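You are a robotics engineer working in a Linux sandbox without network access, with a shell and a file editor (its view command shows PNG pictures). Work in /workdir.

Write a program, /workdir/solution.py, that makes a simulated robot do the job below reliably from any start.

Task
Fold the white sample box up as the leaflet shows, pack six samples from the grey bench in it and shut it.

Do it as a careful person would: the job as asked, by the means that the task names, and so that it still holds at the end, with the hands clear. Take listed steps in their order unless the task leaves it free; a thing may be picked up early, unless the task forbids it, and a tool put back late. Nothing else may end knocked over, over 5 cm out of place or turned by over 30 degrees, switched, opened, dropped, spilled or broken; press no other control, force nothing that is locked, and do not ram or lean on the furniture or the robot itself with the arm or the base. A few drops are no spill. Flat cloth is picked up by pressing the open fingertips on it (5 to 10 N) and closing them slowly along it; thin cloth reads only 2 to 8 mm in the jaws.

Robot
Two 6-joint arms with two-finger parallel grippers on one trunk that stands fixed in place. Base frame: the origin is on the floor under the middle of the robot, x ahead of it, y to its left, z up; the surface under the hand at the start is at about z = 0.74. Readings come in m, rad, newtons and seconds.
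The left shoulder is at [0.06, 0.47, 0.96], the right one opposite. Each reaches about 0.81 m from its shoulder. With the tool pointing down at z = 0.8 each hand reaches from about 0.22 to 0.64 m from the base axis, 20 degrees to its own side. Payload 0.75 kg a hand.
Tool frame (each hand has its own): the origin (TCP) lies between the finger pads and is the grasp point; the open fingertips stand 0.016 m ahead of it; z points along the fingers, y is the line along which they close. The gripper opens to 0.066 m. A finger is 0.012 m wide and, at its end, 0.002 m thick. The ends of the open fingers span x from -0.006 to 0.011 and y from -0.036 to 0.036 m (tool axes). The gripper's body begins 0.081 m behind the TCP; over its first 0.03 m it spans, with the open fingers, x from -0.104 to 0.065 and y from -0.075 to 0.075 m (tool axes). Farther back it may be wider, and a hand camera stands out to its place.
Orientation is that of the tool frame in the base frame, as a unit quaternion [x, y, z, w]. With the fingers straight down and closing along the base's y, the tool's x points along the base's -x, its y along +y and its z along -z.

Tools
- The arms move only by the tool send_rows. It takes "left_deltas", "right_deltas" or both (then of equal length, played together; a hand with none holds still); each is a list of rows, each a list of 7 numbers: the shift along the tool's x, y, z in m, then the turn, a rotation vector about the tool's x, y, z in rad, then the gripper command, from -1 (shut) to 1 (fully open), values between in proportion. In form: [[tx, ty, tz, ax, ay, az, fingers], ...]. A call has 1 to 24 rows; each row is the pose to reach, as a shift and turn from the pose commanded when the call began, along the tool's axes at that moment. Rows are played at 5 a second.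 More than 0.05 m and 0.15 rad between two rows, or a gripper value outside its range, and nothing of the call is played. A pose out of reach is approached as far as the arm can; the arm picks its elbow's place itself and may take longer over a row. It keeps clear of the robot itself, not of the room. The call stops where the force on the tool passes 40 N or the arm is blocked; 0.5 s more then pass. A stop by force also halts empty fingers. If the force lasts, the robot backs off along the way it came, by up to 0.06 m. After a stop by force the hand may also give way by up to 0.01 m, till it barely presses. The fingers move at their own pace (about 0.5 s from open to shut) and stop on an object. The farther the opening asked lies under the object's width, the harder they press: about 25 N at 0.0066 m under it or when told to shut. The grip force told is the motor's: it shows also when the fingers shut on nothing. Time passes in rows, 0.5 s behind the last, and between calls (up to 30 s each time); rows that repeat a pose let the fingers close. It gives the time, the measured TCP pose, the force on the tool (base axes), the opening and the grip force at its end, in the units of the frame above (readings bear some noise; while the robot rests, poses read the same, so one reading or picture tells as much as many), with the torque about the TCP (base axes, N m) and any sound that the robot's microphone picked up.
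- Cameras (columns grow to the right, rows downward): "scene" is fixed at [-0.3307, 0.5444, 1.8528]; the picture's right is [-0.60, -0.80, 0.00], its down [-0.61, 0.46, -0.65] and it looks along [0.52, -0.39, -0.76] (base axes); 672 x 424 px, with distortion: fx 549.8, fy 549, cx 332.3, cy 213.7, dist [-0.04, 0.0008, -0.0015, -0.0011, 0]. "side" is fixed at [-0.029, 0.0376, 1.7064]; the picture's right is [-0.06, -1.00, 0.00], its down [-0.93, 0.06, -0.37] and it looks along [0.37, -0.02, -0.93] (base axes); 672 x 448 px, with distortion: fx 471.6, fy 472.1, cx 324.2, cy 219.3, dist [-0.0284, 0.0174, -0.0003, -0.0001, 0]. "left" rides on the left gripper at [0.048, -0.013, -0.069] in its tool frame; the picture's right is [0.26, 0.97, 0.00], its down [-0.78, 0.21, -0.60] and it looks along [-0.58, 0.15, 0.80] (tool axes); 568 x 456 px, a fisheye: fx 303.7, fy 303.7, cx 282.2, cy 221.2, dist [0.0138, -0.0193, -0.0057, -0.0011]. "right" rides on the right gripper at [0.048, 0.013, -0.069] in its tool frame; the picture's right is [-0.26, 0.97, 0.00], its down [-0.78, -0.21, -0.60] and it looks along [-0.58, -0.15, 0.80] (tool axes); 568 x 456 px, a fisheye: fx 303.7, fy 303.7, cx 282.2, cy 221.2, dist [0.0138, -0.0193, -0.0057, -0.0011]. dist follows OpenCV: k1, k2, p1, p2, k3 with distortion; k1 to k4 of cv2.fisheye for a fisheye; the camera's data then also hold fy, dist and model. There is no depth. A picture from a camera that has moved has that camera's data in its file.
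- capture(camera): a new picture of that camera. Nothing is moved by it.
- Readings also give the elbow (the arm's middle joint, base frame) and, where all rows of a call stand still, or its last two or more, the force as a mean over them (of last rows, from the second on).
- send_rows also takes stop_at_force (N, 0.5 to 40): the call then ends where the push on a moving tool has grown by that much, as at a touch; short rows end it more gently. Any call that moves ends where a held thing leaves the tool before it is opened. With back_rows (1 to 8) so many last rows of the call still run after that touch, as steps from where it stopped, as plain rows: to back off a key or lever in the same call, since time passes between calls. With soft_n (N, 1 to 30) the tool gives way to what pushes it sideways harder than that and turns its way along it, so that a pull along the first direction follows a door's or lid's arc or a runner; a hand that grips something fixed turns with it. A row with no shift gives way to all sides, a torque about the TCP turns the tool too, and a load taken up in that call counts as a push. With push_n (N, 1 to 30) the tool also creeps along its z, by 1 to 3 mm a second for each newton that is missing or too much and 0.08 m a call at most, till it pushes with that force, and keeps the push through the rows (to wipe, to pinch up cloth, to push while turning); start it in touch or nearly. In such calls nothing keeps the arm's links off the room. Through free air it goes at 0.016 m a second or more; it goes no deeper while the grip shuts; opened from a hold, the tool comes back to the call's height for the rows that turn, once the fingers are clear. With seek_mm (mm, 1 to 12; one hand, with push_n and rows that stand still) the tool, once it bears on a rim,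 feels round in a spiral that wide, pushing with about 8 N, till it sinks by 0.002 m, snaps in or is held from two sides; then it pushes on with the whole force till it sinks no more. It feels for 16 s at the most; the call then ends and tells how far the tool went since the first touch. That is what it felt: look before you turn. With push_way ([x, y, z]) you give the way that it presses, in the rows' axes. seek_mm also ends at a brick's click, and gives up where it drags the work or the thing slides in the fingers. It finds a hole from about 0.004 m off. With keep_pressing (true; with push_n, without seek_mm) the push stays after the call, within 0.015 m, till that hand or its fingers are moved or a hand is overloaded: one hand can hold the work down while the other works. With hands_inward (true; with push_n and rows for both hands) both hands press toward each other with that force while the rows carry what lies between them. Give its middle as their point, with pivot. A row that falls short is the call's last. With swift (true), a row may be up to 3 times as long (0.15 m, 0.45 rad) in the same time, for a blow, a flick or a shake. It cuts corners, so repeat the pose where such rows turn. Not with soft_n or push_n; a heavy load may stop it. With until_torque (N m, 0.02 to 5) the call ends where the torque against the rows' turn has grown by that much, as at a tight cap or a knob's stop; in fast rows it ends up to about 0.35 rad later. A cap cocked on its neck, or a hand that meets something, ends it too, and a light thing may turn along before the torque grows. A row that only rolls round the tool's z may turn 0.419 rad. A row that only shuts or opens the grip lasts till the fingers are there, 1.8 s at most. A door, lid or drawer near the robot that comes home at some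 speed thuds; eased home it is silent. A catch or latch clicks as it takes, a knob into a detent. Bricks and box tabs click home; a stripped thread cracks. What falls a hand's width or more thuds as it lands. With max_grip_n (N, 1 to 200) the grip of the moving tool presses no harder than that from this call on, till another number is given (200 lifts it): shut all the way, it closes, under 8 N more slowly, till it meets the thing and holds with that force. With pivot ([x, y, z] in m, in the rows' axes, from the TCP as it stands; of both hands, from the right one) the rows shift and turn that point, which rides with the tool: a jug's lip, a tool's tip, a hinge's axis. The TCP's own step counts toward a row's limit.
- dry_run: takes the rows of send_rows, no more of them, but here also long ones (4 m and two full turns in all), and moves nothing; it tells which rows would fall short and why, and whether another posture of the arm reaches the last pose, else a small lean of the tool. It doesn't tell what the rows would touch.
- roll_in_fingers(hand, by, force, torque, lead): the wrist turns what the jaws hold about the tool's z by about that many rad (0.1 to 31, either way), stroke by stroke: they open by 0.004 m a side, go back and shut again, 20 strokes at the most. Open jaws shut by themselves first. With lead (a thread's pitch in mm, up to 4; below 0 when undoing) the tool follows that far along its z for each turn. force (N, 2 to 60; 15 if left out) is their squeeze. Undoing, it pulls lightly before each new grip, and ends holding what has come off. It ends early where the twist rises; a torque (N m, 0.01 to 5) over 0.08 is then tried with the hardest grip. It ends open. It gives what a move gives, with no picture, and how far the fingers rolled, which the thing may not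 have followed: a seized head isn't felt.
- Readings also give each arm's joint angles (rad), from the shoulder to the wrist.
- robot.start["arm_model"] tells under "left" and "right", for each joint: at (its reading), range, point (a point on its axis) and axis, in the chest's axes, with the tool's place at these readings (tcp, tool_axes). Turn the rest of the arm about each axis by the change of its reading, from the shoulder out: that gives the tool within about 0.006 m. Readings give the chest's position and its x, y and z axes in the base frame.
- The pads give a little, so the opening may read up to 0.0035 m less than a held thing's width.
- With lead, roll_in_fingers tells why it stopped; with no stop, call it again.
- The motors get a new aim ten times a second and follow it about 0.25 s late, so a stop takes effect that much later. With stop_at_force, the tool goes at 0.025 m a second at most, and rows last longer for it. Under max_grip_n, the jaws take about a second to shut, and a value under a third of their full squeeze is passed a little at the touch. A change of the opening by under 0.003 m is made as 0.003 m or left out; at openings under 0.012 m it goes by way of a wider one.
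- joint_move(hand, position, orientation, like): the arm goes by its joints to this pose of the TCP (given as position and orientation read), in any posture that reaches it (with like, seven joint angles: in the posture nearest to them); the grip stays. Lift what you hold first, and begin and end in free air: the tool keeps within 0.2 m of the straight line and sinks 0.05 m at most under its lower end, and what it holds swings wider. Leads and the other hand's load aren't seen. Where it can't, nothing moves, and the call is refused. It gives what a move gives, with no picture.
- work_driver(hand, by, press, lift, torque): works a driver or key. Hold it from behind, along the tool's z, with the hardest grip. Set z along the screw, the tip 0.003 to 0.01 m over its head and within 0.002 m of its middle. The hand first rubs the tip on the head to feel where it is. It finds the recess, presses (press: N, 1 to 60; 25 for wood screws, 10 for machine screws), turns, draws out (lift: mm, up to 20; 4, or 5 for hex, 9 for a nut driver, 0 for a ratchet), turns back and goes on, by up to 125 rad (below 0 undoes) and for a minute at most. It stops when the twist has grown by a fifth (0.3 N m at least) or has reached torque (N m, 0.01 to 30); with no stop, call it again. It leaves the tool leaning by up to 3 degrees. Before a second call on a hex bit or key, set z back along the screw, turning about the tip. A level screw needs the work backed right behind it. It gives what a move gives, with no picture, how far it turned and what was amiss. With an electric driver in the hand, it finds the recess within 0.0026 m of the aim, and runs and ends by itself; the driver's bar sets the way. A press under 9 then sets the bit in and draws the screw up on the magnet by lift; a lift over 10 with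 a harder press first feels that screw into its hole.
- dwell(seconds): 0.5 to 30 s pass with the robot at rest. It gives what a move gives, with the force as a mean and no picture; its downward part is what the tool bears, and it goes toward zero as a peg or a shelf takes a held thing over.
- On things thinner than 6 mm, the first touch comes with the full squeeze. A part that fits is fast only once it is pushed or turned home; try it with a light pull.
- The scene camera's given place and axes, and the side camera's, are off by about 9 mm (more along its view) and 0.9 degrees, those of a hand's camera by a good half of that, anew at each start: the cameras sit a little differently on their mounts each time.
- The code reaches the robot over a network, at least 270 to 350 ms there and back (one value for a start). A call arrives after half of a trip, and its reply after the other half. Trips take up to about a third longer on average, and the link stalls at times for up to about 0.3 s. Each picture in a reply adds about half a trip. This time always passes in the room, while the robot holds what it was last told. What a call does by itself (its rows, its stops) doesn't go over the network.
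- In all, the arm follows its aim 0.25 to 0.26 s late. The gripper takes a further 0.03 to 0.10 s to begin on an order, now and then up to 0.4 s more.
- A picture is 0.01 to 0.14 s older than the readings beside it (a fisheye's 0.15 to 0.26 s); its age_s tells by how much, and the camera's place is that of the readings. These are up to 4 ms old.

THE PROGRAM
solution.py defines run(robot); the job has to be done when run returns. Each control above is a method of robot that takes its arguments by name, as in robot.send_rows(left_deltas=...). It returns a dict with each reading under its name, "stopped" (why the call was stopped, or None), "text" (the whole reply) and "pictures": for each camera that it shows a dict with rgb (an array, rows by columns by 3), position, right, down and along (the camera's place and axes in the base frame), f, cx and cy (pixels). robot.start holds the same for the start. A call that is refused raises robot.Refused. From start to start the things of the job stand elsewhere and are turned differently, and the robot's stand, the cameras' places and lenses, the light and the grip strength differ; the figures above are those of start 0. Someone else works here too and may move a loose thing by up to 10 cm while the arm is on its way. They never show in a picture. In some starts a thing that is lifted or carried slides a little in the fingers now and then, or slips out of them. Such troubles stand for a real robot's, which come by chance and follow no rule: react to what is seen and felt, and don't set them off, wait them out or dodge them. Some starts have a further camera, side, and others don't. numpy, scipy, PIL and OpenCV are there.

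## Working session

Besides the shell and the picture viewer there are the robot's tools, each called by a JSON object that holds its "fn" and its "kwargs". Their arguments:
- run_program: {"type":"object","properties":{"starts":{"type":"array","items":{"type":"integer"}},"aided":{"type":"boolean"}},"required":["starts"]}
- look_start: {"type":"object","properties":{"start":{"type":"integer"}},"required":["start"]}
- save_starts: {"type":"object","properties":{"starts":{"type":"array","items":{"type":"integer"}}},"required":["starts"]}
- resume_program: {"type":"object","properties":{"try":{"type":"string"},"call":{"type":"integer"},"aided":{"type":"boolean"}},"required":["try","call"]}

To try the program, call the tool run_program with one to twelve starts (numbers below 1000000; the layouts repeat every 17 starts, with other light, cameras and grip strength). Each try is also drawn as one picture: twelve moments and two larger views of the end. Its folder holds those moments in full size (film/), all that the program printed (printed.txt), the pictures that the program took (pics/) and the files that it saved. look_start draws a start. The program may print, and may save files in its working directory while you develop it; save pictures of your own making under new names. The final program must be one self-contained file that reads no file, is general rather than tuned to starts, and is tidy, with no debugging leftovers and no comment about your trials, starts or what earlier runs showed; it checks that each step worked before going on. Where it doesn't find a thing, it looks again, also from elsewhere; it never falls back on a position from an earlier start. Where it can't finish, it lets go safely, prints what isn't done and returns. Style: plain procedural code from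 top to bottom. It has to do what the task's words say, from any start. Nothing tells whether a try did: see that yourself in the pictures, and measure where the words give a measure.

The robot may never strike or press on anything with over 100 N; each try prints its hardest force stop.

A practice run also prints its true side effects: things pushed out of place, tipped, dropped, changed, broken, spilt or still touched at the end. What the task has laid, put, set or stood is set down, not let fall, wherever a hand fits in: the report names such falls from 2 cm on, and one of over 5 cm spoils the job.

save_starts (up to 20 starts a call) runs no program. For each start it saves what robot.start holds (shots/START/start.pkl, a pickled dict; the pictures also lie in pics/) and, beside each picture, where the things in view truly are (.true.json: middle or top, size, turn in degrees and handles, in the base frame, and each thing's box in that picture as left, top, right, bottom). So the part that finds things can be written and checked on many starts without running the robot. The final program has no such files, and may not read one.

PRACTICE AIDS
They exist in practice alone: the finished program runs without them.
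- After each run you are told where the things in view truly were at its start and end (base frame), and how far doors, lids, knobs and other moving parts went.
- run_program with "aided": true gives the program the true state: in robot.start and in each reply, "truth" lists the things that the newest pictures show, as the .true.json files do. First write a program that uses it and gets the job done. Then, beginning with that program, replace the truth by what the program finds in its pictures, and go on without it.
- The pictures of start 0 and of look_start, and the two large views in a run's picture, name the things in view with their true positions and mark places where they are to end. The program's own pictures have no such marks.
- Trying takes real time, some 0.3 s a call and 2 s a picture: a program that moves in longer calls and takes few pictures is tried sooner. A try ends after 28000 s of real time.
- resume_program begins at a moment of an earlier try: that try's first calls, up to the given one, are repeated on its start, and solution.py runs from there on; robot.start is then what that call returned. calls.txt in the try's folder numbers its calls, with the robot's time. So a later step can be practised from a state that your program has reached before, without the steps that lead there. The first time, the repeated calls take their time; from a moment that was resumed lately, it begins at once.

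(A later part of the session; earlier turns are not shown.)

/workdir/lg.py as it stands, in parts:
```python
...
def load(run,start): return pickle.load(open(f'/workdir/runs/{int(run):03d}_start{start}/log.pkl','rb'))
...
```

```bash
cd /workdir && cat src/b_see.py src/bb_find.py
```

```text
# ---------------------------------------------------------------- cameras

def given_pose(pic):
    axes = np.array([pic["right"], pic["down"], pic["along"]]).T
    return frame(Rotation.from_matrix(axes).as_matrix(), pic["position"])


def project(pic, eye, points):
    """Pixels of base-frame points; NaN outside the lens's field."""
    c, k = put(inv(eye), points), pic["dist"]
    r = np.hypot(c[..., 0], c[..., 1]) + 1e-12
    angle = np.arctan2(r, c[..., 2])
    if pic["model"] == "fisheye":
        scale = np.where(angle < 1.03, angle * np.polyval([k[3], k[2], k[1], k[0], 1], angle ** 2) / r, np.nan)
        x, y = c[..., 0] * scale, c[..., 1] * scale
    else:
        depth = np.where(angle < 0.95, c[..., 2], np.nan)
        a, b = c[..., 0] / depth, c[..., 1] / depth
        r2 = a * a + b * b
        scale = np.polyval([k[4], k[1], k[0], 1], r2)
        x = a * scale + 2 * k[2] * a * b + k[3] * (r2 + 2 * a * a)
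        y = b * scale + k[2] * (r2 + 2 * b * b) + 2 * k[3] * a * b
    return np.stack([pic["f"] * x + pic["cx"], pic["fy"] * y + pic["cy"]], -1)


def pixel_slopes(pic, eye, points):
    """Pixels of points, and their change per metre along each base axis."""
    pixels = project(pic, eye, points)
    return pixels, np.stack([project(pic, eye, points + 1e-5 * a) - pixels for a in np.eye(3)], -1) / 1e-5


def sample(image, pixels):
    return ndimage.map_coordinates(image, np.nan_to_num(pixels[..., ::-1], nan=-9).T, order=1, cval=np.nan).T


# ---------------------------------------------------------------- one estimate of arms, cameras and box

SLOT = {"left": slice(0, 48), "right": slice(48, 96), "scene": slice(96, 102), "side": slice(102, 108),
        "jitter": slice(108, 114), "box": slice(114, 120), "folds": slice(120, 134)}
FINGER_EDGES = np.array([[[8.7, 0.1, 16], [13.6, 10.5, -8.2]], [[-1.7, 0, 16], [6.6, 0.1, 16]],
                         [[-19.9, 5.3, -37.2], [-1.7, 0, 16]]]) * MM


def begin_estimate():
    arm = np.tile(np.r_[np.full(3, 0.006), np.full(3, 0.0012)], (8, 1))
    arm[:6, :3] += 0.04 * np.array(AXES)
    arm[0] += [0.008, 0.008, 0, 0.003, 0.003, 0.003]
    arm[7] = [0.008] * 3 + [0.0035] * 3
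    fixed = [0.015] * 3 + [0.01] * 3
    spread = np.r_[arm.ravel(), arm.ravel(), fixed, fixed, np.zeros(6), 1e-4, 1e-4, 0.05, 0.02, 0.02, 1e-4, np.full(14, 0.002)]
    S["x"], S["P"] = np.zeros(len(spread)), np.diag(spread ** 2)


def loosen(index, spread):
    """Let some entries of the estimate have changed by about this much."""
    index = np.atleast_1d(np.arange(len(S["x"]))[index])
    S["P"][index, index] += np.square(spread)


def fold_slot(name):
    return SLOT["folds"].start + FOLDS.index(name)


def box_pose(x=None):
    e = (S["x"] if x is None else x)[SLOT["box"]]
    return frame(spin(Z * e[2]) @ spin([e[0], e[1], 0]), e[3:] + BENCH * Z)


def fold_angles(x=None):
    return dict(zip(FOLDS, np.degrees((S["x"] if x is None else x)[SLOT["folds"]])))


def true_tool(hand, q):
    return chain(hand, q, S["x"][SLOT[hand]])[-1]


def eye_of(pic, x):
    """The camera's true pose, and how each entry of the estimate moves it."""
    name, motion = pic["camera"], np.zeros((6, len(x)))
    e = x[SLOT[name]]
    if name in HANDS:
        frames = chain(name, pic["joints"], e)
        frames.append(frames[-1] @ S["mount"][name] @ small(e[42:]))
    else:
        frames = [given_pose(pic) @ small(e)]
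    motion[:, SLOT[name]] = np.hstack([twists(T) for T in frames])
    motion[:, SLOT["jitter"]] = twists(frames[-1])
    return frames[-1] @ small(x[SLOT["jitter"]]), motion


def prepare(name, pic):
    pic = dict(pic, camera=name, grey=cv2.GaussianBlur(pic["rgb"].min(2).astype(np.float32), (0, 0), 0.7))
    pic["white"] = np.percentile(pic["grey"], 98)
    if name in HANDS:
        pic["joints"] = joints_for(name, given_pose(pic) @ inv(S["mount"][name]), S["q"][name])
        pic["width"] = S["reply"][name + "_width"]
    return pic


def find_steps(pic, pixels, normals, reach, fits):
    """Along each normal, the offset of the strongest fall in brightness that `fits` (inner, outer level)."""
    offsets = np.arange(-np.max(reach) - 3, np.max(reach) + 3.01, 0.5)
    grey = sample(pic["grey"], pixels[:, None] + offsets[None, :, None] * normals[:, None]) / pic["white"]
    offsets = offsets[6:-6]
    fall = np.nan_to_num(grey[:, 4:-8] - grey[:, 8:-4])
    peaks = np.where(fits(grey[:, :-12], grey[:, 12:]) & (fall >= np.roll(fall, 1, 1)) & (fall > np.roll(fall, -1, 1)), fall, 0)
    peaks[:, [0, -1]] = 0
    peaks *= np.clip(1.0 - 0.6 * (offsets / np.reshape(reach, (-1, 1))) ** 2, 0, 1) * (abs(offsets) <= np.reshape(reach, (-1, 1)))
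    k, i = peaks.argmax(1).clip(1, len(offsets) - 2), np.arange(len(pixels))
    a, b, c = fall[i, k - 1], fall[i, k], fall[i, k + 1]
    return offsets[k] + np.clip(0.25 * (a - c) / (a - 2 * b + c - 1e-9), -0.5, 0.5), peaks[i, k] > 0.04


def box_edges(pic, x):
    """The box's outline against the bench as the estimate x has it: pixels, normals, and their slopes by x."""
    eye, eye_motion = eye_of(pic, x)
    frames = panel_frames(box_pose(x), fold_angles(x))
    T = np.array([frames[name] for name in NAMES])[RIM_PANEL]
    points = np.einsum("nij,nj->ni", T[:, :3, :3], RIM_PLACE) + T[:, :3, 3]
    outward, face = np.einsum("nij,nj->ni", T[:, :3, :3], RIM_NORMAL), T[:, :3, 2]
    sight = points - eye[:3, 3]
    across = unit(np.cross(sight, np.cross(outward, face)))
    across *= np.sign((across * outward).sum(1))[:, None]
    points = points + face * CARD / 2 * np.sign((across * face).sum(1))[:, None]
    distance = np.linalg.norm(sight, axis=1)
    beside = unit(points + across * np.maximum(3.5 * distance / pic["f"], 0.002)[:, None] - eye[:3, 3])
    keep = np.isinf(first_hit(frames, eye[:3, 3], beside)[0]) & np.isinf(first_hit(frames, eye[:3, 3], unit(points + across * 0.0008 - eye[:3, 3]))[0])
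    pixels, slopes = pixel_slopes(pic, eye, points)
    height, width = pic["grey"].shape
    keep &= (pixels > 4).all(1) & (pixels < [width - 5, height - 5]).all(1)
    points, pixels, slopes, panel = points[keep], pixels[keep], slopes[keep], RIM_PANEL[keep]
    along = np.einsum("nij,nj->ni", slopes, np.cross(outward, face)[keep])
    normals = unit(along[:, ::-1] * [1, -1])
    normals *= np.sign(np.einsum("ni,nij,nj->n", normals, slopes, across[keep]))[:, None]
    pull = np.einsum("ni,nij->nj", normals, slopes)
    wrench = np.c_[np.cross(points, pull), pull]
    J = -wrench @ eye_motion
    J[:, SLOT["box"]] = wrench @ np.c_[twists(frames["base"])[:, :3], twists(np.eye(4))[:, 3:]]
    for j, name in enumerate(FOLDS):
        point, axis = crease(name)
        axis = frames[name][:3, :3] @ axis
        J[:, fold_slot(name)] = wrench @ np.r_[axis, np.cross(put(frames[name], point), axis)] * CARRIES[panel, j]
    return pixels, normals, J, panel


def card_step(inner, outer):
    return (inner > 0.45) & (outer < 0.8 * inner) & (outer > 0.13)


def finger_edges(pic, x):
    """The outline of a hand's own fingertips in its camera."""
    name = pic["camera"]
    eye = S["mount"][name] @ small(x[SLOT[name]][42:])
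    points, ways = [], []
    for side in (-1, 1):
        for (a, b), count in zip(FINGER_EDGES if pic["width"] > 0.01 else FINGER_EDGES[:1], (12, 5, 12)):
            for t in np.linspace(0.15, 0.9, count):
                points.append((a + (b - a) * t + Y * pic["width"] / 2) * [1, side, 1])
                ways.append((b - a) * [1, side, 1] * side)
    points = np.array(points)
    pixels, slopes = pixel_slopes(pic, eye, points)
    normals = unit(np.einsum("nij,nj->ni", slopes, ways)[:, ::-1] * [-1, 1])
    pull = np.einsum("ni,nij->nj", normals, slopes)
    J = np.zeros((len(points), len(x)))
    J[:, SLOT[name].stop - 6:SLOT[name].stop] = -np.c_[np.cross(points, pull), pull] @ twists(eye)
    return pixels, normals, J, np.zeros(len(points), int)


def finger_step(inner, outer):
    return (outer < 0.4) & (inner > 1.6 * outer)


def fit(pic, edges, fits, reaches, guess=None, noise=0.8):
    """Match model edges with the picture, from coarse to fine. Gives the new estimate and what matched."""
    prior, P = S["x"].copy(), S["P"].copy()
    jitter = SLOT["jitter"]
    prior[jitter], P[jitter], P[:, jitter] = 0, 0, 0
    P[jitter, jitter] = np.diag(np.square([0.0015] * 3 + [0.0004] * 3))
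    x = prior.copy() if guess is None else guess.copy()
    for reach in reaches:
        pixels, normals, J, panel = edges(pic, x)
        if len(pixels) < 8:
            return dict(x=prior, P=P, panel=panel, good=np.zeros(len(panel), bool), pixels=pixels)
        miss, found = find_steps(pic, pixels, normals, reach, fits)
        new = x
        for _ in range(4):
            weight = found / (1 + ((miss - J @ (new - x)) / (reach / (2 if new is x else 5))) ** 2) / max(noise, reach / 5) ** 2
            gain = np.linalg.solve(np.eye(len(x)) + P @ (J.T * weight) @ J, P)
            new = prior + gain @ (J.T @ (weight * (miss + J @ (x - prior))))
        good = found & (abs(miss - J @ (new - x)) < 1.2)
        x = new
    return dict(x=x, P=(gain + gain.T) / 2, panel=panel, good=good, pixels=pixels)


def accept(result):
    S["x"], S["P"] = result["x"], result["P"]


def felt(hand, point, height):
    """Learn from a touch that this point of the tool is that high over the bench."""
    frames = chain(hand, S["q"][hand], S["x"][SLOT[hand]])
    at, J = put(frames[-1], point), np.zeros(len(S["x"]))
    J[SLOT[hand].start:SLOT[hand].stop - 6] = np.r_[np.cross(at, Z), Z] @ np.hstack([twists(T) for T in frames])
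    gain = S["P"] @ J / (J @ S["P"] @ J + 0.0001 ** 2)
    S["x"], S["P"] = S["x"] + gain * (BENCH + height - at[2]), S["P"] - np.outer(gain, J @ S["P"])


def best_guess(pic, tries=1500):
    """Among estimates drawn from the uncertainty, the one whose outline best parts white from dark."""
    pixels, normals, J, _ = box_edges(pic, S["x"])
    if len(pixels) < 8:
        return S["x"]
    white = cv2.GaussianBlur(np.clip((pic["grey"] / pic["white"] - 0.45) / 0.25, 0, 1), (0, 0), 2)
    values, vectors = np.linalg.eigh(S["P"])
    draws = vectors * np.sqrt(values.clip(0)) @ np.random.default_rng(0).normal(size=(len(values), tries))
    best = np.zeros(len(values))
    for scale in (1, 0.5, 0.25, 0.1):
        steps = best[:, None] + draws * scale * np.linspace(0, 1.2, tries)
        at = pixels[::2, None] + normals[::2, None] * (J[::2] @ steps)[..., None]
        edge = normals[::2, None] * 4
        best = steps[:, np.nansum(sample(white, at - edge) - sample(white, at + edge), 0).argmax()]
    return S["x"] + best


# ---------------------------------------------------------------- finding things

CELL = 0.002
GRID = np.stack(np.meshgrid(np.arange(0.05, 0.85, CELL), np.arange(-0.55, 0.75, CELL), indexing="ij"), -1)
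SAMPLE = np.array([0.046, 0.056, 0.018])


def from_above(pic, image, height=0.0, coarse=1):
    """An image of this camera laid out on a level plane over the bench; zero where it isn't seen."""
    grid = GRID[::coarse, ::coarse]
    pixels = project(pic, eye_of(pic, S["x"])[0], np.dstack([grid, np.full(grid.shape[:2], BENCH + height)]))
    return cv2.remap(image.astype(np.float32), np.nan_to_num(pixels, nan=-9).astype(np.float32), None, cv2.INTER_LINEAR)


def search_box(pics, yaws):
    """Put the box where its shape covers most white and least grey in these pictures."""
    levels = [from_above(pic, np.interp(pic["grey"] / pic["white"], [0.15, 0.28, 0.5, 0.68], [0, -1, -1, 1]), coarse=3) for pic in pics]
    centre, best = box_pose()[:3, 3], (-np.inf,)
    for yaw in yaws:
        frames, score = panel_frames(frame(turn(Z, yaw), centre), fold_angles()), 0
        for pic, level in zip(pics, levels):
            eye, shape = given_pose(pic)[:3, 3], np.zeros((141, 141), np.float32)
            for name in NAMES:
                corners = put(frames[name], np.c_[np.array(PANELS[name][3]) * MM, np.zeros(len(PANELS[name][3]))])
                shadow = eye + (corners - eye) * ((BENCH - eye[2]) / np.minimum(corners[:, 2:] - eye[2], -0.02))
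                cv2.fillPoly(shape, [np.round((shadow - centre)[:, 1::-1] / (3 * CELL) + 70).astype(np.int32)], 1)
            ring = cv2.dilate(shape, np.ones((9, 9))) - shape
            score = score + cv2.filter2D(level, -1, shape - ring, borderType=cv2.BORDER_CONSTANT)
        score[GRID[::3, ::3, 0] > 0.63] = -np.inf
        cell = np.unravel_index(score.argmax(), score.shape)
        best = max(best, (score[cell], yaw, *GRID[::3, ::3][cell]))
    S["x"][SLOT["box"]] = [0, 0, np.radians(best[1]), best[2], best[3], 0]
    forget_box(0.015, 3)


def forget_box(shift, degrees):
    """The box may have slid and turned by about this much."""
    loosen(SLOT["box"], [0, 0, np.radians(degrees), shift, shift, 0])


def wood_in(pic):
    """How much each pixel looks like wood rather than bench, card or robot, from 0 to 1."""
    colour = cv2.GaussianBlur(pic["rgb"].astype(np.float32), (0, 0), 0.8) + 8
    warmth = np.log(colour[..., 0] / colour[..., 2])
    lit = (pic["grey"] > 0.25 * pic["white"]) & (warmth < np.percentile(warmth, 70))
    return np.clip((warmth - np.median(warmth[lit]) - 0.2) / 0.2, 0, 1) * np.clip((colour[..., 0] - 26) / 8, 0, 1)


def samples_in(pic):
    """The labelled wooden blocks in a picture, as frames on the bench with x across their short side."""
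    wood, area = wood_in(pic), np.s_[50:330, 30:400]
    top, foot = from_above(pic, wood, SAMPLE[2])[area], from_above(pic, wood)[area]
    bright = from_above(pic, pic["grey"], SAMPLE[2])[area]
    pale = np.clip((bright / (cv2.medianBlur(bright.astype(np.uint8), 61) + 10.0) - 0.9) / 0.5, 0, 1).astype(np.float32) * (1 - top)
    offsets = np.moveaxis(np.mgrid[-23:24, -23:24], 0, -1) * CELL
    best, yaws = np.zeros(top.shape), np.zeros(top.shape)
    for yaw in range(0, 360, 5):
        across, along = np.moveaxis(offsets @ turn(Z, yaw)[:2, :2], -1, 0)
        outside = np.maximum(abs(across) - SAMPLE[0] / 2, abs(along) - SAMPLE[1] / 2)
        body, label, ring = (np.float32(mask / mask.sum()) for mask in (
            (outside < 0) & (along < 0.008), (abs(across) < 0.018) & (abs(along - 0.0165) < 0.006), (outside > 0) & (outside < 0.008)))
        score = cv2.filter2D(top, -1, body - 0.3 * label) - 1.3 * cv2.filter2D(np.minimum(top, foot), -1, ring)
        score *= np.sqrt(np.clip(cv2.filter2D(pale, -1, label - ring) / 0.6, 0, 1))
        yaws[score > best], best = yaw, np.maximum(best, score)
    best[(GRID[area][..., 0] > 0.64) & (GRID[area][..., 1] > -0.12)] = 0
    found = []
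    while best.max() > 0.72:
        cell = np.unravel_index(best.argmax(), best.shape)
        found.append(frame(turn(Z, yaws[cell]), [*GRID[area][cell], BENCH]))
        best[np.linalg.norm(GRID[area] - GRID[area][cell], axis=2) < 0.052] = 0
    return found
```

View /workdir/runs/061_start7/film.png

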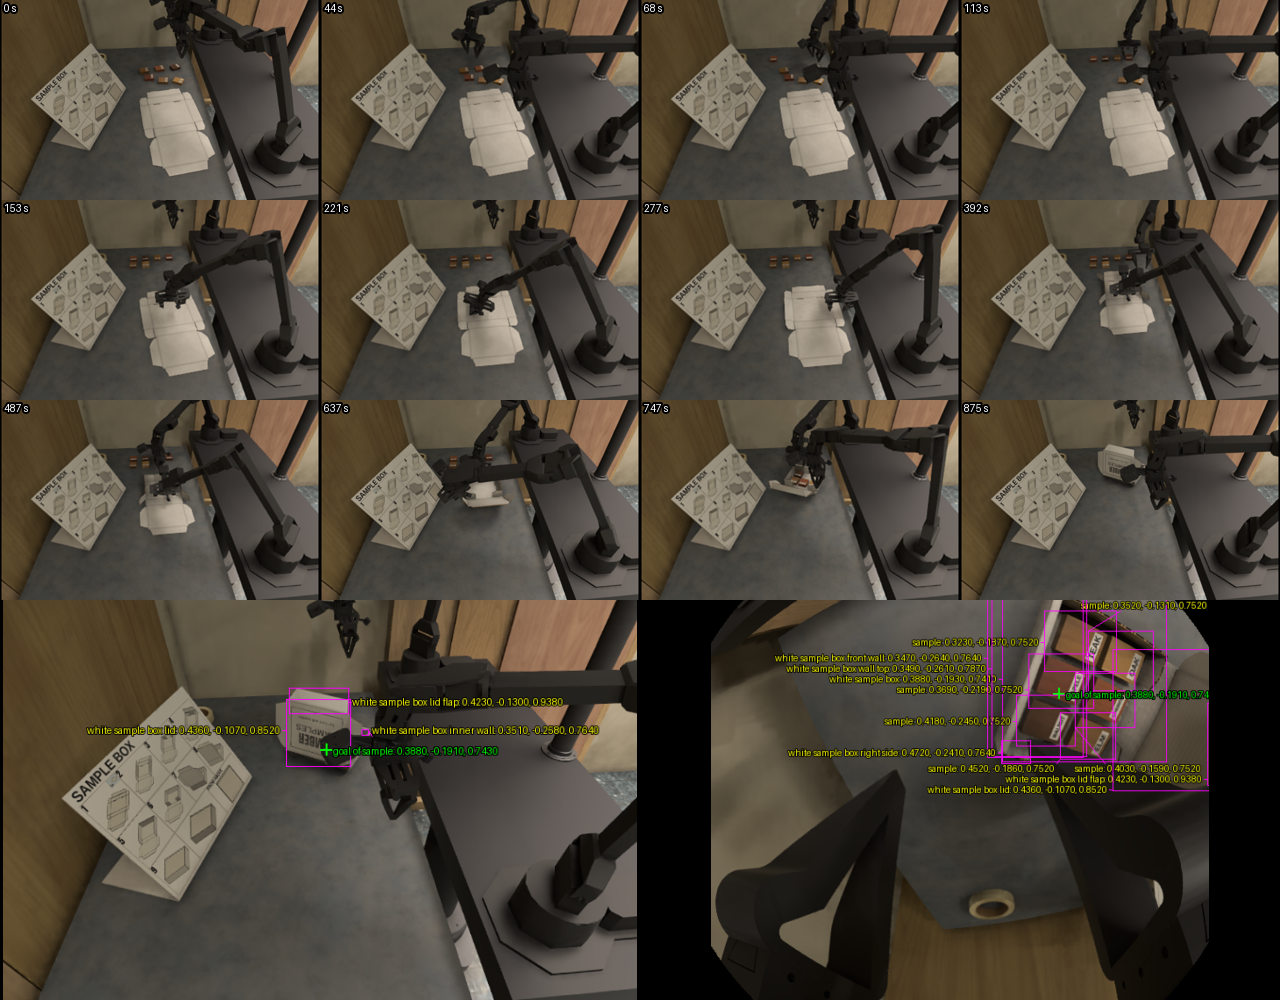

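```bash
cd /workdir && head -40 runs/061_start7/printed.txt; ls runs/061_start7/pics runs/061_start7/film
```

```text
609s gripped: box 416,-49,3 ls?=90 fw=90 bw?=34 lfe=90 lbe?=88 wt=91 iw=90 rs=89 rbe?=88 rfe=90 |l -118,222,95 lag -0.3,0.8,-0.5 w1.8 g33 F-2,4,5
614s bent: box 416,-49,4 bw=41 llw=100 |l -87,191,131 lag 0.0,0.8,-1.1 w1.8 g33 F-5,3,-0
618s rest: box 416,-49,4 llw=50 |l -114,221,168 lag -0.7,-1.3,-0.9 w24.8 g0 F6,-5,-2
   look left err -0,0,-0.7 bw35/41
627s gripped: box 416,-49,4  |l 118,219,98 lag 0.4,0.8,-1.2 w1.8 g33 F1,1,2
632s bent: box 416,-48,3 rlw=101 |l 88,192,131 lag 0.8,1.6,-1.7 w1.8 g33 F12,-6,-3
637s rest: box 416,-48,4 rlw=51 |l 113,221,167 lag -1.2,-1.4,-2.2 w24.8 g0 F-0,-1,-5
   look left err -0,-1,-0.7 bw35/41
645s gripped: box 416,-48,4 bw=35 |l -29,262,128 lag 0.9,0.7,0.6 w1.8 g33 F-4,4,2
650s bent: box 416,-48,3 bw=24 lf=110 |l -29,248,98 lag 0.9,1.1,0.7 w1.8 g33 F-8,12,3
655s rest: box 416,-48,4 lf=56 |l -30,236,188 lag 0.2,1.8,-1.1 w24.8 g0 F0,0,-4
660s carried: box 400,-124,-24 wt=89
ckpt carried 279
   look right err 0,-0,-0.4 lf60/56
676s pick: box 400,-124,-24 bw=35 |r 243,-76,12 lag -2.0,-0.7,-0.4 w66.0 g0 F3,2,-2
683s down: box 400,-124,-24  |r 53,36,15 lag -2.5,1.4,0.1 w44.9 g33 F0,2,3
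695s pick: box 400,-124,-24  |r 173,-111,13 lag 0.2,-0.6,0.5 w66.0 g0 F-2,-1,-4
702s down: box 399,-123,-24  |r -57,34,16 lag -0.7,-0.5,0.5 w44.9 g33 F-0,-1,7
716s pick: box 395,-121,-24  |r 281,-149,11 lag -1.1,-0.2,-0.7 w66.0 g0 F2,0,-5
724s down: box 395,-121,-24  |r -2,35,14 lag -1.9,-0.5,-1.1 w44.9 g33 F-0,-1,4
737s pick: box 395,-121,-24  |r 208,-180,12 lag 0.3,-0.5,0.3 w65.8 g0 F3,2,-5
745s down: box 395,-121,-24  |r 54,-33,15 lag -2.4,-1.7,-0.1 w44.9 g34 F-2,-2,5
758s pick: box 395,-121,-24  |r 137,-214,13 lag 1.2,0.6,0.6 w65.8 g0 F4,3,-4
766s down: box 394,-121,-24  |r -57,-31,16 lag -1.0,0.2,0.6 w45.1 g33 F0,0,5
779s pick: box 390,-119,-24 bw=34 |r 67,-246,12 lag 0.5,1.2,0.3 w66.0 g0 F0,-1,-5
786s down: box 390,-119,-24  |r -1,-31,16 lag -0.6,-0.3,0.9 w44.9 g33 F1,1,4
[[-3.0, 34.0, 12.0], [52.0, -34.0, 12.0], [-57.0, -32.0, 12.0], [-3.0, -34.0, 12.0], [53.0, 35.0, 12.0], [-61.0, 31.0, 12.0]]
ckpt packed 349
811s leaning: box 389,-120,-23 bw=90 l=35 |l -91,10,135 lag -1.7,0.5,-1.4 w63.7 g0 F-10,9,0 |r 1,-86,33 lag 0.6,-0.3,-0.4 w49.9 g0 F-2,-5,2
ckpt leaning 355
820s beside: box 389,-122,-22 lbe=90
822s at wing: box 389,-122,-22 rbe=90
826s wings: box 390,-155,-30 l=41 |l -53,7,134 lag 8.4,4.1,2.8 w64.2 g1 F-14,9,1 |r 59,11,140 lag -13.1,5.1,1.2 w63.9 g0 F9,8,-0
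829s wings in: box 391,-166,-27 lbe=105 l=73 rbe=104 llw=9 rlw=9 |l -47,-20,83 lag 14.4,9.4,4.9 w63.7 g0 F2,-3,4 |r 57,-13,90 lag -15.3,6.3,6.1 w63.7 g0 F1,1,7
832s wings left: box 391,-166,-27 lbe=99 rbe=99 |l -74,-27,78 lag 1.2,2.1,-1.5 w63.7 g0 F0,0,-2 |r 83,-15,89 lag -3.9,3.0,2.2 w63.7 g0 F-8,-5,4
ckpt half 363
837s on lid: box 391,-167,-27 lbe=91 l=69 llw=14 rlw=15 |l -73,-28,82 lag 2.4,1.2,1.9 w63.9 g0 F0,-0,-2 |r 46,-59,96 lag 0.5,0.5,1.7 w55.0 g0 F1,1,5
843s backed: box 391,-167,-27  |l -21,87,36 lag -0.9,1.0,-0.1 w49.9 g0 F-13,6,4 |r 45,-59,95 lag 0.3,0.1,0.4 w55.0 g0 F-1,-0,4
847s tuck: box 391,-167,-27 lbe=90 |l -20,86,36 lag -0.3,0.5,-0.0 w49.9 g0 F-11,5,3 |r 41,-40,91 lag -4.1,10.3,5.8 w30.8 g0 F4,8,-2
849s tuck in: box 391,-167,-27 lbe=91 l=84 rlw=-6 lf=53 |l -20,86,37 lag -0.1,0.2,-0.0 w49.9 g0 F-9,2,4 |r 40,-45,69 lag -4.8,11.0,10.4 w30.6 g0 F0,1,7
runs/061_start7/film:
00_0s.png
01_44s.png
02_68s.png
03_113s.png
04_153s.png
05_221s.png
06_277s.png
07_392s.png
08_487s.png
09_637s.png
10_747s.png
11_875s.png

runs/061_start7/pics:
305_scene.json
305_scene.png
307_left.json
307_left.png
311_scene.json
311_scene.png
313_left.json
313_left.png
317_scene.json
317_scene.png
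319_left.json
319_left.png
325_right.json
325_right.png
327_right.json
327_right.png
335_right.json
335_right.png
339_right.json
339_right.png
345_right.json
345_right.png
350_right.json
350_right.png
357_right.json
357_right.png
361_right.json
361_right.png
368_right.json
368_right.png
373_right.json
373_right.png
380_right.json
380_right.png
384_right.json
384_right.png
391_right.json
391_right.png
396_right.json
396_right.png
397_right.json
397_right.png
408_right.json
408_right.png
```

```bash
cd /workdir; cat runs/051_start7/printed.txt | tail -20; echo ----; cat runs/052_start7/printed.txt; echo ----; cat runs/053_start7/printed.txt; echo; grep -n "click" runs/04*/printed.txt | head
```

```text
847s turned 66: box 405,-104,1 bw=61 llw=90 |l -91,113,116 lag 2.7,5.7,-2.6 w1.8 g34 F-10,22,-1
852s let go: box 405,-104,1 bw=18 llw=87 |l -95,164,137 lag -1.3,0.1,-1.4 w29.9 g0 F-1,-0,-5
ckpt lifted 370
862s before: box 405,-104,1 
867s (40, 0, 125): box 405,-104,1 bw=41 l=4 |l -15,214,108 lag -0.1,-1.6,1.8 w49.9 g0 F-1,1,-6
870s (70, 2, 115): box 405,-104,1 bw=66 l=9 |l -15,137,153 lag -0.3,-0.6,2.0 w49.9 g0 F-7,7,1
873s (90, 8, 110): box 405,-104,1 bw=89 |l -16,69,157 lag -0.7,-1.0,1.2 w49.9 g0 F-8,10,1
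876s (90, 25, 110): box 405,-104,1 l=24 |l -15,38,148 lag 0.4,0.5,0.2 w49.9 g0 F-7,10,1
880s rest: box 405,-104,1 bw=42 l=8 |l -17,250,75 lag -1.9,-2.3,1.2 w49.9 g0 F1,-2,4
   look right err 0,0,-0.2 bw21/42 rbe93/88
ckpt raised 384
896s (60, 0, 100): box 405,-103,1 bw=56 |l -20,156,128 lag -4.8,-3.7,3.9 w49.9 g0 F-7,6,2
898s (85, 10, 75): box 405,-103,1 bw=85 l=13 |l -18,81,123 lag -3.1,-2.4,1.1 w49.9 g0 F-7,9,3
901s (90, 40, 75): box 405,-103,1 bw=91 l=39 |l -14,35,105 lag 0.7,0.1,-0.7 w49.9 g0 F-7,11,3
904s (90, 60, 75): box 405,-104,1 lbe=90 l=59 |l -15,18,85 lag 0.4,0.6,-1.0 w49.9 g0 F-7,11,2
907s (90, 72, 75): box 405,-104,1 l=70 lf=101 |l -14,13,73 lag 1.0,1.6,0.2 w49.9 g0 F-6,10,6
910s (90, 78, 75): box 405,-104,1 l=79 lf=106 |l -14,11,64 lag 1.0,2.0,-1.5 w49.9 g0 F-4,8,4
913s (90, 83, 75): box 405,-104,1 l=83 lf=109 |l -14,9,60 lag 1.5,1.2,0.7 w49.9 g0 F-8,13,8
ckpt down 391
ckpt end 393
----
915s right off: box 405,-103,1 ls=90 fw=89 bw=89 lfe?=90 lbe?=90 wt=91 iw=88 rs?=89 l=85 rbe?=88 llw=88 rlw?=90 rfe?=90 lf=93 |r 0,-104,90 lag 0.4,1.9,-0.1 w59.8 g0 F8,4,-4
919s pressed: box 405,-103,1 l=92 |r -2,-61,43 lag -1.8,-3.0,-7.4 w60.0 g1 F4,3,15
921s left off: box 405,-103,1 lf=92 |r -2,-61,43 lag -1.9,-3.1,-7.4 w60.0 g1 F5,3,14
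923s right off: box 404,-103,1 bw=87 l=85 |r -2,-57,70 lag -2.0,1.5,-0.4 w59.8 g0 F-1,-0,-5
935s 10 s: box 405,-108,1 bw=68 l=60 |r -1,-129,140 lag -1.1,-0.7,-1.0 w59.8 g0 F4,3,-3
944s end: box 405,-109,1 bw=53 l=56
ckpt end 400
----
915s right off: box 405,-103,1 ls=90 fw=89 bw=89 lfe?=90 lbe?=90 wt=91 iw=88 rs?=89 l=85 rbe?=88 llw=88 rlw=90 rfe?=90 lf=93 |r 0,-103,91 lag 0.2,2.1,0.3 w59.8 g0 F8,4,-4
919s pressed: box 405,-103,1 l=92 |r -2,-61,43 lag -2.3,-3.4,-7.4 w60.0 g1 F3,2,15
923s left off: box 405,-103,1 bw=91 lf=91 |r -2,-61,43 lag -2.4,-3.5,-7.4 w60.0 g1 F4,2,15
925s hard: box 405,-103,1  |r -2,-62,43 lag -2.3,-3.5,-7.7 w60.0 g1 F5,2,25
1110s held: box 404,-104,1 lf=88 |r -3,-63,43 lag -3.4,-4.9,-8.0 w59.8 g0 F1,1,26
1111s right off: box 403,-104,1 bw=87 l=86 lf=90 |r -2,-58,71 lag -2.2,-0.0,0.1 w59.8 g1 F0,-0,-4
1114s clear: box 404,-109,0 bw=50 l=55 |r 1,-196,83 lag 0.6,1.0,-1.0 w59.8 g0 F8,2,-4
1129s 15 s: box 404,-109,0 bw=50 l=55
1145s 15 s: box 404,-109,0 bw=50 l=55
1145s end: box 404,-109,0 
ckpt end 407

runs/042_start7/printed.txt:1:   ## heard: click, click
```

```bash
cd /workdir && python3 - <<'E'
import pickle,json
for r in ('052','053'):
    L=pickle.load(open(f'runs/{r}_start7/log.pkl','rb'))
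    for e in L:
        if 'r' in e:
            t=e['r'].get('truth',[])
            print(r, round(e['r']['clock']), {x['name'][17:]:x['now'] for x in t if 'now' in x})
E
cat shots/7/pics/000_scene.true.json | head -c 3000
```

```text
052 915 {'lid': 85.0, 'wall top': 90.8, 'lid flap': 93.1, 'back wall': 89.3, 'front wall': 89.3, 'inner wall': 88.3, 'left lid wing': 87.6, 'left side': 89.7}
052 919 {'wall top': 90.8, 'lid': 92.0, 'inner wall': 88.3, 'lid flap': 91.7, 'front wall': 89.3, 'left front ear': 89.6, 'back wall': 90.6, 'left lid wing': 87.6}
052 921 {'wall top': 90.8, 'inner wall': 88.3, 'lid flap': 91.5, 'front wall': 89.3, 'lid': 92.0, 'left front ear': 89.6, 'back wall': 90.6, 'left back ear': 90.0}
052 923 {'lid flap': 91.4, 'wall top': 90.8, 'inner wall': 88.3, 'front wall': 89.3, 'lid': 85.0, 'left front ear': 89.6, 'back wall': 87.1, 'left back ear': 89.4}
052 925 {'lid': 59.7, 'lid flap': 91.4, 'left lid wing': 87.5, 'back wall': 69.5, 'left back ear': 88.4, 'right lid wing': 90.2, 'wall top': 90.8, 'right back ear': 88.1}
052 935 {'lid': 59.9, 'lid flap': 91.4, 'left lid wing': 87.5, 'back wall': 68.2, 'left back ear': 88.3, 'right lid wing': 90.2, 'wall top': 90.7, 'right back ear': 87.9}
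052 940 {'wall top': 90.7, 'front wall': 89.3, 'inner wall': 88.3, 'left front ear': 89.6, 'lid flap': 91.4, 'left side': 89.7, 'right side': 89.4, 'lid': 55.5}
052 944 {'wall top': 90.7, 'left front ear': 89.6, 'front wall': 89.3, 'inner wall': 88.3, 'lid flap': 91.4, 'left side': 89.7, 'left lid wing': 87.4, 'lid': 55.5}
053 915 {'lid': 85.1, 'wall top': 90.8, 'lid flap': 93.0, 'back wall': 89.2, 'front wall': 89.3, 'inner wall': 88.3, 'left lid wing': 87.6, 'left side': 89.7, 'right lid wing': 90.2}
053 919 {'wall top': 90.8, 'lid': 92.0, 'inner wall': 88.3, 'lid flap': 91.7, 'front wall': 89.3, 'back wall': 90.6, 'left lid wing': 87.6, 'left side': 89.7, 'right lid wing': 90.2}
053 921 {'wall top': 90.8, 'inner wall': 88.3, 'lid flap': 91.5, 'front wall': 89.3, 'lid': 92.0, 'back wall': 90.6, 'left lid wing': 87.6, 'left side': 89.7, 'right lid wing': 90.2}
053 923 {'wall top': 90.8, 'inner wall': 88.3, 'lid flap': 91.4, 'front wall': 89.3, 'lid': 92.0, 'left lid wing': 87.6, 'left side': 89.7, 'right lid wing': 90.2, 'right side': 89.4}
053 925 {'wall top': 90.8, 'inner wall': 88.3, 'lid flap': 91.2, 'front wall': 89.3, 'lid': 92.0, 'left lid wing': 87.6, 'left side': 89.7, 'right lid wing': 90.2, 'right side': 89.4}
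053 956 {'wall top': 90.7, 'inner wall': 88.4, 'lid flap': 89.4, 'front wall': 89.3, 'lid': 92.0, 'left lid wing': 87.6, 'left side': 89.7, 'right lid wing': 90.2, 'right side': 89.4}
053 986 {'wall top': 90.7, 'inner wall': 88.4, 'lid flap': 88.6, 'front wall': 89.3, 'lid': 92.0, 'left lid wing': 87.6, 'left side': 89.7, 'right lid wing': 90.2, 'right side': 89.4}
053 1017 {'wall top': 90.7, 'inner wall': 88.4, 'lid flap': 88.5, 'front wall': 89.3, 'lid': 92.0, 'left lid wing': 87.6, 'left side': 89.7, 'right lid wing': 90.2, 'right side': 89.4}
053 1048 {'wall top': 90.7, 'inner wall': 88.4, 'lid flap': 88.4, 'front wall': 89.3, 'lid': 92.0, 'left lid wing': 87.6, 'left side': 89.7, 'right lid wing': 90.2, 'right side': 89.4}
053 1079 {'wall top': 90.7, 'inner wall': 88.4, 'lid flap': 88.4, 'front wall': 89.3, 'lid': 92.0, 'left lid wing': 87.6, 'left side': 89.7, 'right lid wing': 90.2, 'right side': 89.4}
053 1110 {'wall top': 90.7, 'inner wall': 88.4, 'lid flap': 88.4, 'front wall': 89.3, 'lid': 92.0, 'left lid wing': 87.6, 'left side': 89.7, 'right lid wing': 90.2, 'right side': 89.4}
053 1111 {'lid flap': 90.5, 'wall top': 90.7, 'inner wall': 88.4, 'front wall': 89.3, 'lid': 85.6, 'left lid wing': 87.5, 'right lid wing': 90.2, 'left side': 89.7, 'right side': 89.4}
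053 1114 {'lid': 54.8, 'wall top': 90.7, 'lid flap': 90.8, 'front wall': 89.3, 'left lid wing': 87.5, 'inner wall': 88.4, 'right lid wing': 90.2, 'back wall': 50.4, 'right side': 89.4}
053 1129 {'lid': 54.8, 'wall top': 90.7, 'lid flap': 90.8, 'front wall': 89.3, 'left lid wing': 87.5, 'inner wall': 88.4, 'right lid wing': 90.2, 'back wall': 50.4, 'right side': 89.4}
053 1145 {'lid': 54.8, 'wall top': 90.7, 'lid flap': 90.8, 'front wall': 89.3, 'left lid wing': 87.5, 'inner wall': 88.4, 'right lid wing': 90.2, 'back wall': 50.4, 'right side': 89.4}
{"time_s": 0.0, "things": [{"name": "white sample box", "centre": [0.389, 0.145, 0.741], "size": [0.193, 0.163, 0.003], "yaw": 8.0, "tilt": 0, "foot_top_z": [0.74, 0.743], "box": [311, 211, 408, 273]}, {"name": "sample", "centre": [0.488, -0.149, 0.749], "size": [0.046, 0.056, 0.018], "yaw": -88.0, "tilt": 0, "foot_top_z": [0.74, 0.758], "box": [303, 157, 324, 172]}, {"name": "white sample box inside", "top": [0.389, 0.146, 0.743], "size": [0.166, 0.126], "yaw": 8.0}, {"name": "sample", "centre": [0.519, -0.224, 0.749], "size": [0.046, 0.056, 0.018], "yaw": -82.0, "tilt": 0, "foot_top_z": [0.74, 0.758], "box": [291, 142, 313, 158]}, {"name": "sample", "centre": [0.422, -0.239, 0.749], "size": [0.046, 0.056, 0.018], "yaw": -78.0, "tilt": 0, "foot_top_z": [0.74, 0.758], "box": [324, 138, 346, 153]}, {"name": "sample", "centre": [0.321, -0.248, 0.749], "size": [0.046, 0.056, 0.018], "yaw": -67.0, "tilt": 0, "foot_top_z": [0.74, 0.758], "box": [356, 135, 380, 152]}, {"name": "sample", "centre": [0.405, -0.112, 0.749], "size": [0.046, 0.056, 0.018], "yaw": -96.0, "tilt": 0, "foot_top_z": [0.74, 0.758], "box": [332, 164, 354, 179]}, {"name": "sample", "centre": [0.318, -0.102, 0.749], "size": [0.046, 0.056, 0.018], "yaw": -119.0, "tilt":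 0, "foot_top_z": [0.74, 0.758], "box": [362, 163, 388, 181]}, {"name": "white sample box front wall", "centre": [0.403, 0.041, 0.741], "moves": "turns", "axis": [-0.99, -0.13, 0.0], "pivot": [0.4, 0.064, 0.741], "now": -0.0, "shut_open": [90.0, 0.0], "box": [308, 199, 388, 221]}, {"name": "white sample box left front ear", "centre": [0.285, 0.023, 0.741], "handles": [[0.297, 0.002, 0.741]], "moves": "turns", "axis": [-0.99, -0.13, 0.0], "pivot": [0.281, 0.051, 0.741], "now": -0.0, "shut_open": [90.0, 0.0], "box": [383, 195, 404, 212]}, {"name": "white sample box wall top", "centre": [0.406, 0.016, 0.741], "moves": "turns", "axis": [-0.99, -0.13, 0.0], "pivot": [0.406, 0.019, 0.741], "now": -0.0, "shut_open": [90.0, 0.0], "box": [309, 198, 382, 209]}, {"name": "white sample box inner wall", "centre": [0.41, -0.01, 0.741], "handles": [[0.411, -0.024, 0.741]], "moves": "turns", "axis": [-0.99, -0.13, 0.0], "pivot": [0.407, 0.012, 0.741], "now": 0.0, "shut_open": [90.0, 0.0], "box": [308, 187, 381, 208]}, {"name": "white sample box left side", "centre": [0.271, 0.129, 0.741], "moves": "turns", "axis": [-0.13, 0.99, 0.0], "pivot": [0.294, 0.132, 0.741], "now": 0.0, "shut_open": [90.0, 0.0], "box": [388, 209, 427, 259]}, {"name": "white sample box right front ear", "centre": [0.521, 0.054, 0.741], "handles": [[0.52, 0.032, 0.741]], "moves": "turns", "axis": [-0.99, -0.13, 0.0], "pivot": [0.518, 0.083, 0.741], "now": -0.0, "shut_open": [90.0, 0.0], "box": [292, 207, 310, 225]}, {"name": "white sample box back wall", "centre": [0.375, 0.248, 0.741], "moves": "turns", "axis": [0.99, 0.13, 0.0], "pivot": [0.378, 0.226, 0.741], "now": -0.0, "shut_open": [90.0, 0.0], "box": [322, 259, 415, 291]}, {"name": "white sample box right s
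```

```bash
cd /workdir && cat tmp/cl.py; echo ------; cat off.py; echo ------; cat tmp/c3.py | head -60; cat res.py build.sh
```

```text
import glob,pickle,sys,itertools
from scipy.spatial import cKDTree
src=open('/workdir/off.py').read()
sys.argv=['x','exp.py']
exec(src[:src.index('offline(r)')])
def surf(name):
    c=np.array(PANELS[name][3]); g=np.stack(np.meshgrid(np.arange(c[:,0].min(),c[:,0].max()+1,3),np.arange(c[:,1].min(),c[:,1].max()+1,3)),-1).reshape(-1,2)
    g=g[[cv2.pointPolygonTest(c.astype(np.float32),tuple(map(float,p)),True)>-0.6 for p in g]]
    return np.c_[g,np.full(len(g),1.5)]*MM
SURF={n:surf(n) for n in NAMES}
def fingers(w):
    P=[]
    for z in np.linspace(16,-76,24):
        d=16-z; hx=min(28,5+d*0.34); t=min(28,1.5+d*0.45)
        P+=[(3.5*(d<30)+sx*hx,s*(w*500+y),z) for s in(-1,1) for sx in(-1,-.5,0,.5,1) for y in (d*0.087,t)]
    return np.array(P)*MM
def boxtree(**ch):
    fr=panel_frames(box_pose(),dict(fold_angles(),**{k.replace('_',' '):v for k,v in ch.items()}))
    return cKDTree(np.concatenate([put(fr[n],SURF[n]) for n in NAMES]))
def check(h,T,w,tree,other=None):
    q=solve(h,T,None); j=np.minimum(q-LOW,HIGH-q); F=fingers(w)
    r=dict(slack=j.min()-20*np.linalg.norm(true_tool(h,q)[:3,3]-T[:3,3]),j=j.argmin()+1,pitch=q[4],body=tree.query(put(T,BODYP))[0].min()*1000,fing=tree.query(put(T,F[F[:,2]<-0.003]))[0].min()*1000,room=room_gap(T)*1000,bench=(put(T,BODYP)[:,2].min()-BENCH)*1000)
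    if other is not None: r['hands']=cKDTree(other).query(cloud(h,T,w))[0].min()*1000
    return r
def show(r): return ' '.join(f"{k} {v:.2f}" if k in('slack','pitch') else f"{k} {v:.0f}" for k,v in r.items())
def place(x,y,yaw):
    S['x'][SLOT['box']]=[0,0,np.radians(yaw),x,y,0]
for n in FOLDS: set_fold(n,90,1)
for n,a in (('back wall',35),('lid',0),('left lid wing',50),('right lid wing',50),('lid flap',56)): set_fold(n,a,1)
------
# offline kinematic check: python3 off.py  (runs offline(robot) of exp.py against a perfectly tracking fake robot)
import glob,pickle,sys
from scipy.spatial import cKDTree
exec(''.join(open(f).read() for f in sorted(glob.glob('src/[a-x]*_*.py')))+open(sys.argv[1] if len(sys.argv)>1 else 'exp.py').read())
def boxpts(x,y,z,d=10):
    g=[np.linspace(a,b,max(2,int((b-a)/d)+1)) for a,b in (x,y,z)]
    return np.stack(np.meshgrid(*g),-1).reshape(-1,3)
BODYP=np.r_[boxpts((-22,22),(-75,75),(-103,-76)),boxpts((-104,-60),(-22,22),(-125,-85)),boxpts((-60,30),(-30,30),(-200,-103),15),boxpts((38,65),(-22,22),(-80,-59))]*MM
def fingers(w):
    P=[]
    for z in np.linspace(8,-76,15):
        d=16-z; hx=min(28,5+d*0.34); t=min(28,1.5+d*0.45)
        P+=[(3.5*(d<30)+sx*hx,s*(w*500+y),z) for s in(-1,1) for sx in(-1,0,1) for y in (d*0.087,t)]
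    return np.array(P)*MM
W={}; QUIET=len(sys.argv)<3
class Fake:
    Refused=Exception
    def __init__(s):
        s.start=pickle.load(open('shots/7/start.pkl','rb')); s.n=0; s.t=0
    def reply(s):
        r={'stopped':None,'text':'','clock':s.t}
        for h in HANDS:
            q=S['goal'][h]; r[h+'_joint angles']=np.insert(q,2,0); r[h+'_position']=told(h,q)[:3,3]; r[h+'_width']=max(S['opening'][h],0.045 if S.get('fakehold') else 0); r[h+'_grasp_force']=20
        return r
    def send_rows(s,**k):
        for h in HANDS:
            rows=k.get(h+'_deltas')
            if rows:
                s.t+=len(rows)*.2+.9; prev=np.eye(4)
                for r in rows:
                    T=frame(spin(r[3:6]),r[:3]); d=inv(prev)@T; prev=T
                    if np.linalg.norm(d[:3,3])>.05 or np.linalg.norm(rotvec(d[:3,:3]))>.15: print('!!! STEP',h,np.linalg.norm(d[:3,3]),np.linalg.norm(rotvec(d[:3,:3])))
        return s.reply()
    def joint_move(s,**k): return s.reply()
    def dwell(s,**k): return s.reply()
def low(k,v,extra=''):
    if v<W.get(k,(9,))[0]: W[k]=(v,extra)
def cloud(h,T,w): return put(T,np.r_[BODYP,fingers(w)])
_play=play
def play(paths,**o):
    for h,path in paths.items():
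        oh=HANDS[h=='left']; tree=cKDTree(cloud(oh,meant(oh),S['opening'][oh])); w=S['opening'][h]; q=S['goal'][h]
        fr=panel_frames(box_pose(),fold_angles())
        bp=cKDTree(np.concatenate([put(fr[n],RIM_PLACE[RIM_PANEL==i]) for i,n in enumerate(NAMES)]))
        for T,op,wr in path:
            w=w if op is None else op; q=solve(h,T,q); qq=q+GIVE*SIGN[h]*[wr@twists(F)[:,:3]@ax for F,ax in zip(chain(h,q),AXES)]; j=np.minimum(qq-LOW,HIGH-qq)
            low('slack',j.min(),f'{h[0]}{j.argmin()+1}'); low('pitch',abs(q[4]),h[0]); low('miss',-np.linalg.norm(true_tool(h,q)[:3,3]-T[:3,3]),h[0])
            B=put(T,BODYP); low('bench',B[:,2].min()-BENCH,h[0]); low('room',room_gap(T),h[0]); low('hands',tree.query(cloud(h,T,w))[0].min()); low('box',bp.query(B)[0].min(),h[0]); low('fing',bp.query(put(T,fingers(w)[36:]))[0].min(),h[0])
    return _play(paths,**o)
_travel=travel
def travel(*a,**k):
    OFFLINE('..',True); _travel(*a,**k); OFFLINE('travel',True)
def OFFLINE(label,quiet=False):
    if QUIET and W and W['slack'][0]>0.15 and W['hands'][0]>0.02 and min(W[k][0] for k in ('bench','room','box'))>0.012 and W['fing'][0]>0.003 and W['miss'][0]>-0.001: W.clear()
    if W: print(f"{S['robot'].t:4.0f} {label:12s}",' '.join(f"{k} {v*(1 if k in('slack','pitch') else 1000):.{2 if k in('slack','pitch') else 0}f}{e}" for k,(v,e) in W.items()))
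    W.clear()
checkpoint=picture=look=lambda c:None
settle=lambda *a,**k:None
r=Fake(); begin(r)
for h in HANDS: S['aim'][h]=told(h,S['q'][h])
offline(r)
------
__name__='x'
exec(open('/workdir/tmp/c1.py').read())
def marg(h,T):
    q=solve(h,T,None); j=np.minimum(q-LOW,HIGH-q)
    return min(j.min()-20*np.linalg.norm(true_tool(h,q)[:3,3]-T[:3,3]),abs(q[4])-0.1,room_gap(T)*10)
for bx in (0.39,0.41):
 for by in (-0.13,-0.16,-0.19):
  for yaw in (0,-15,-30,-45):
    place(bx,by,yaw)
    L=max((min(marg('left',left_pose(*st)[0]) for st in ((160,5,36,42),(120,5,36,45),(90,5,36,55),(70,20,36,60),(52,40,30,e1),(52,99,26,e1),(35,99,26,(e1+e2)/2),(22,99,26,e2))),e1,e2) for e1 in (45,55,65) for e2 in (50,58,66,74))
    out=[]
    for lean in (15,30):
      for sk in (1,-1):
        Ts=[right_pose(t,a,d,24,lean,45,0.064,sk*box_way(1,0.1)) for t,a,d in ((54,35,32),(52,99,26),(22,99,26))]
        out.append((round(min(marg('right',T) for T in Ts+[shifted(Ts[0],Z*0.05)]),2),round(min(marg('right',T) for T in Ts+[shifted(Ts[0],box_way(1,0)*0.06)]),2),lean,sk))
    print(bx,by,yaw,'L %.2f %d %d'%L,'R',max(out))
# python3 res.py RUN START LABEL : build solution.py that resumes from that checkpoint
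import sys,glob,pickle,base64,zlib,subprocess
subprocess.run(['./build.sh']+sys.argv[4:])
d=glob.glob(f'runs/{int(sys.argv[1]):03d}_start{sys.argv[2]}')[0]
c=pickle.load(open(d+'/ckpt.pkl','rb'))[sys.argv[3]]
st=pickle.loads(c[1]); st['reply']={k:v for k,v in st['reply'].items() if k!='pictures'}
c=(c[0],pickle.dumps(st),c[2])
open('solution.py','a').write(f'\n\nRESUME = "{base64.b64encode(zlib.compress(pickle.dumps(c))).decode()}"\nFROM = "{sys.argv[3]}"\n')
print('try',d[5:],'call',c[0])
#!/bin/bash
cd /workdir; cat src/[a-w]*_*.py src/x_dev.py ${1:-exp.py} > solution.py; python3 -m py_compile solution.py
```

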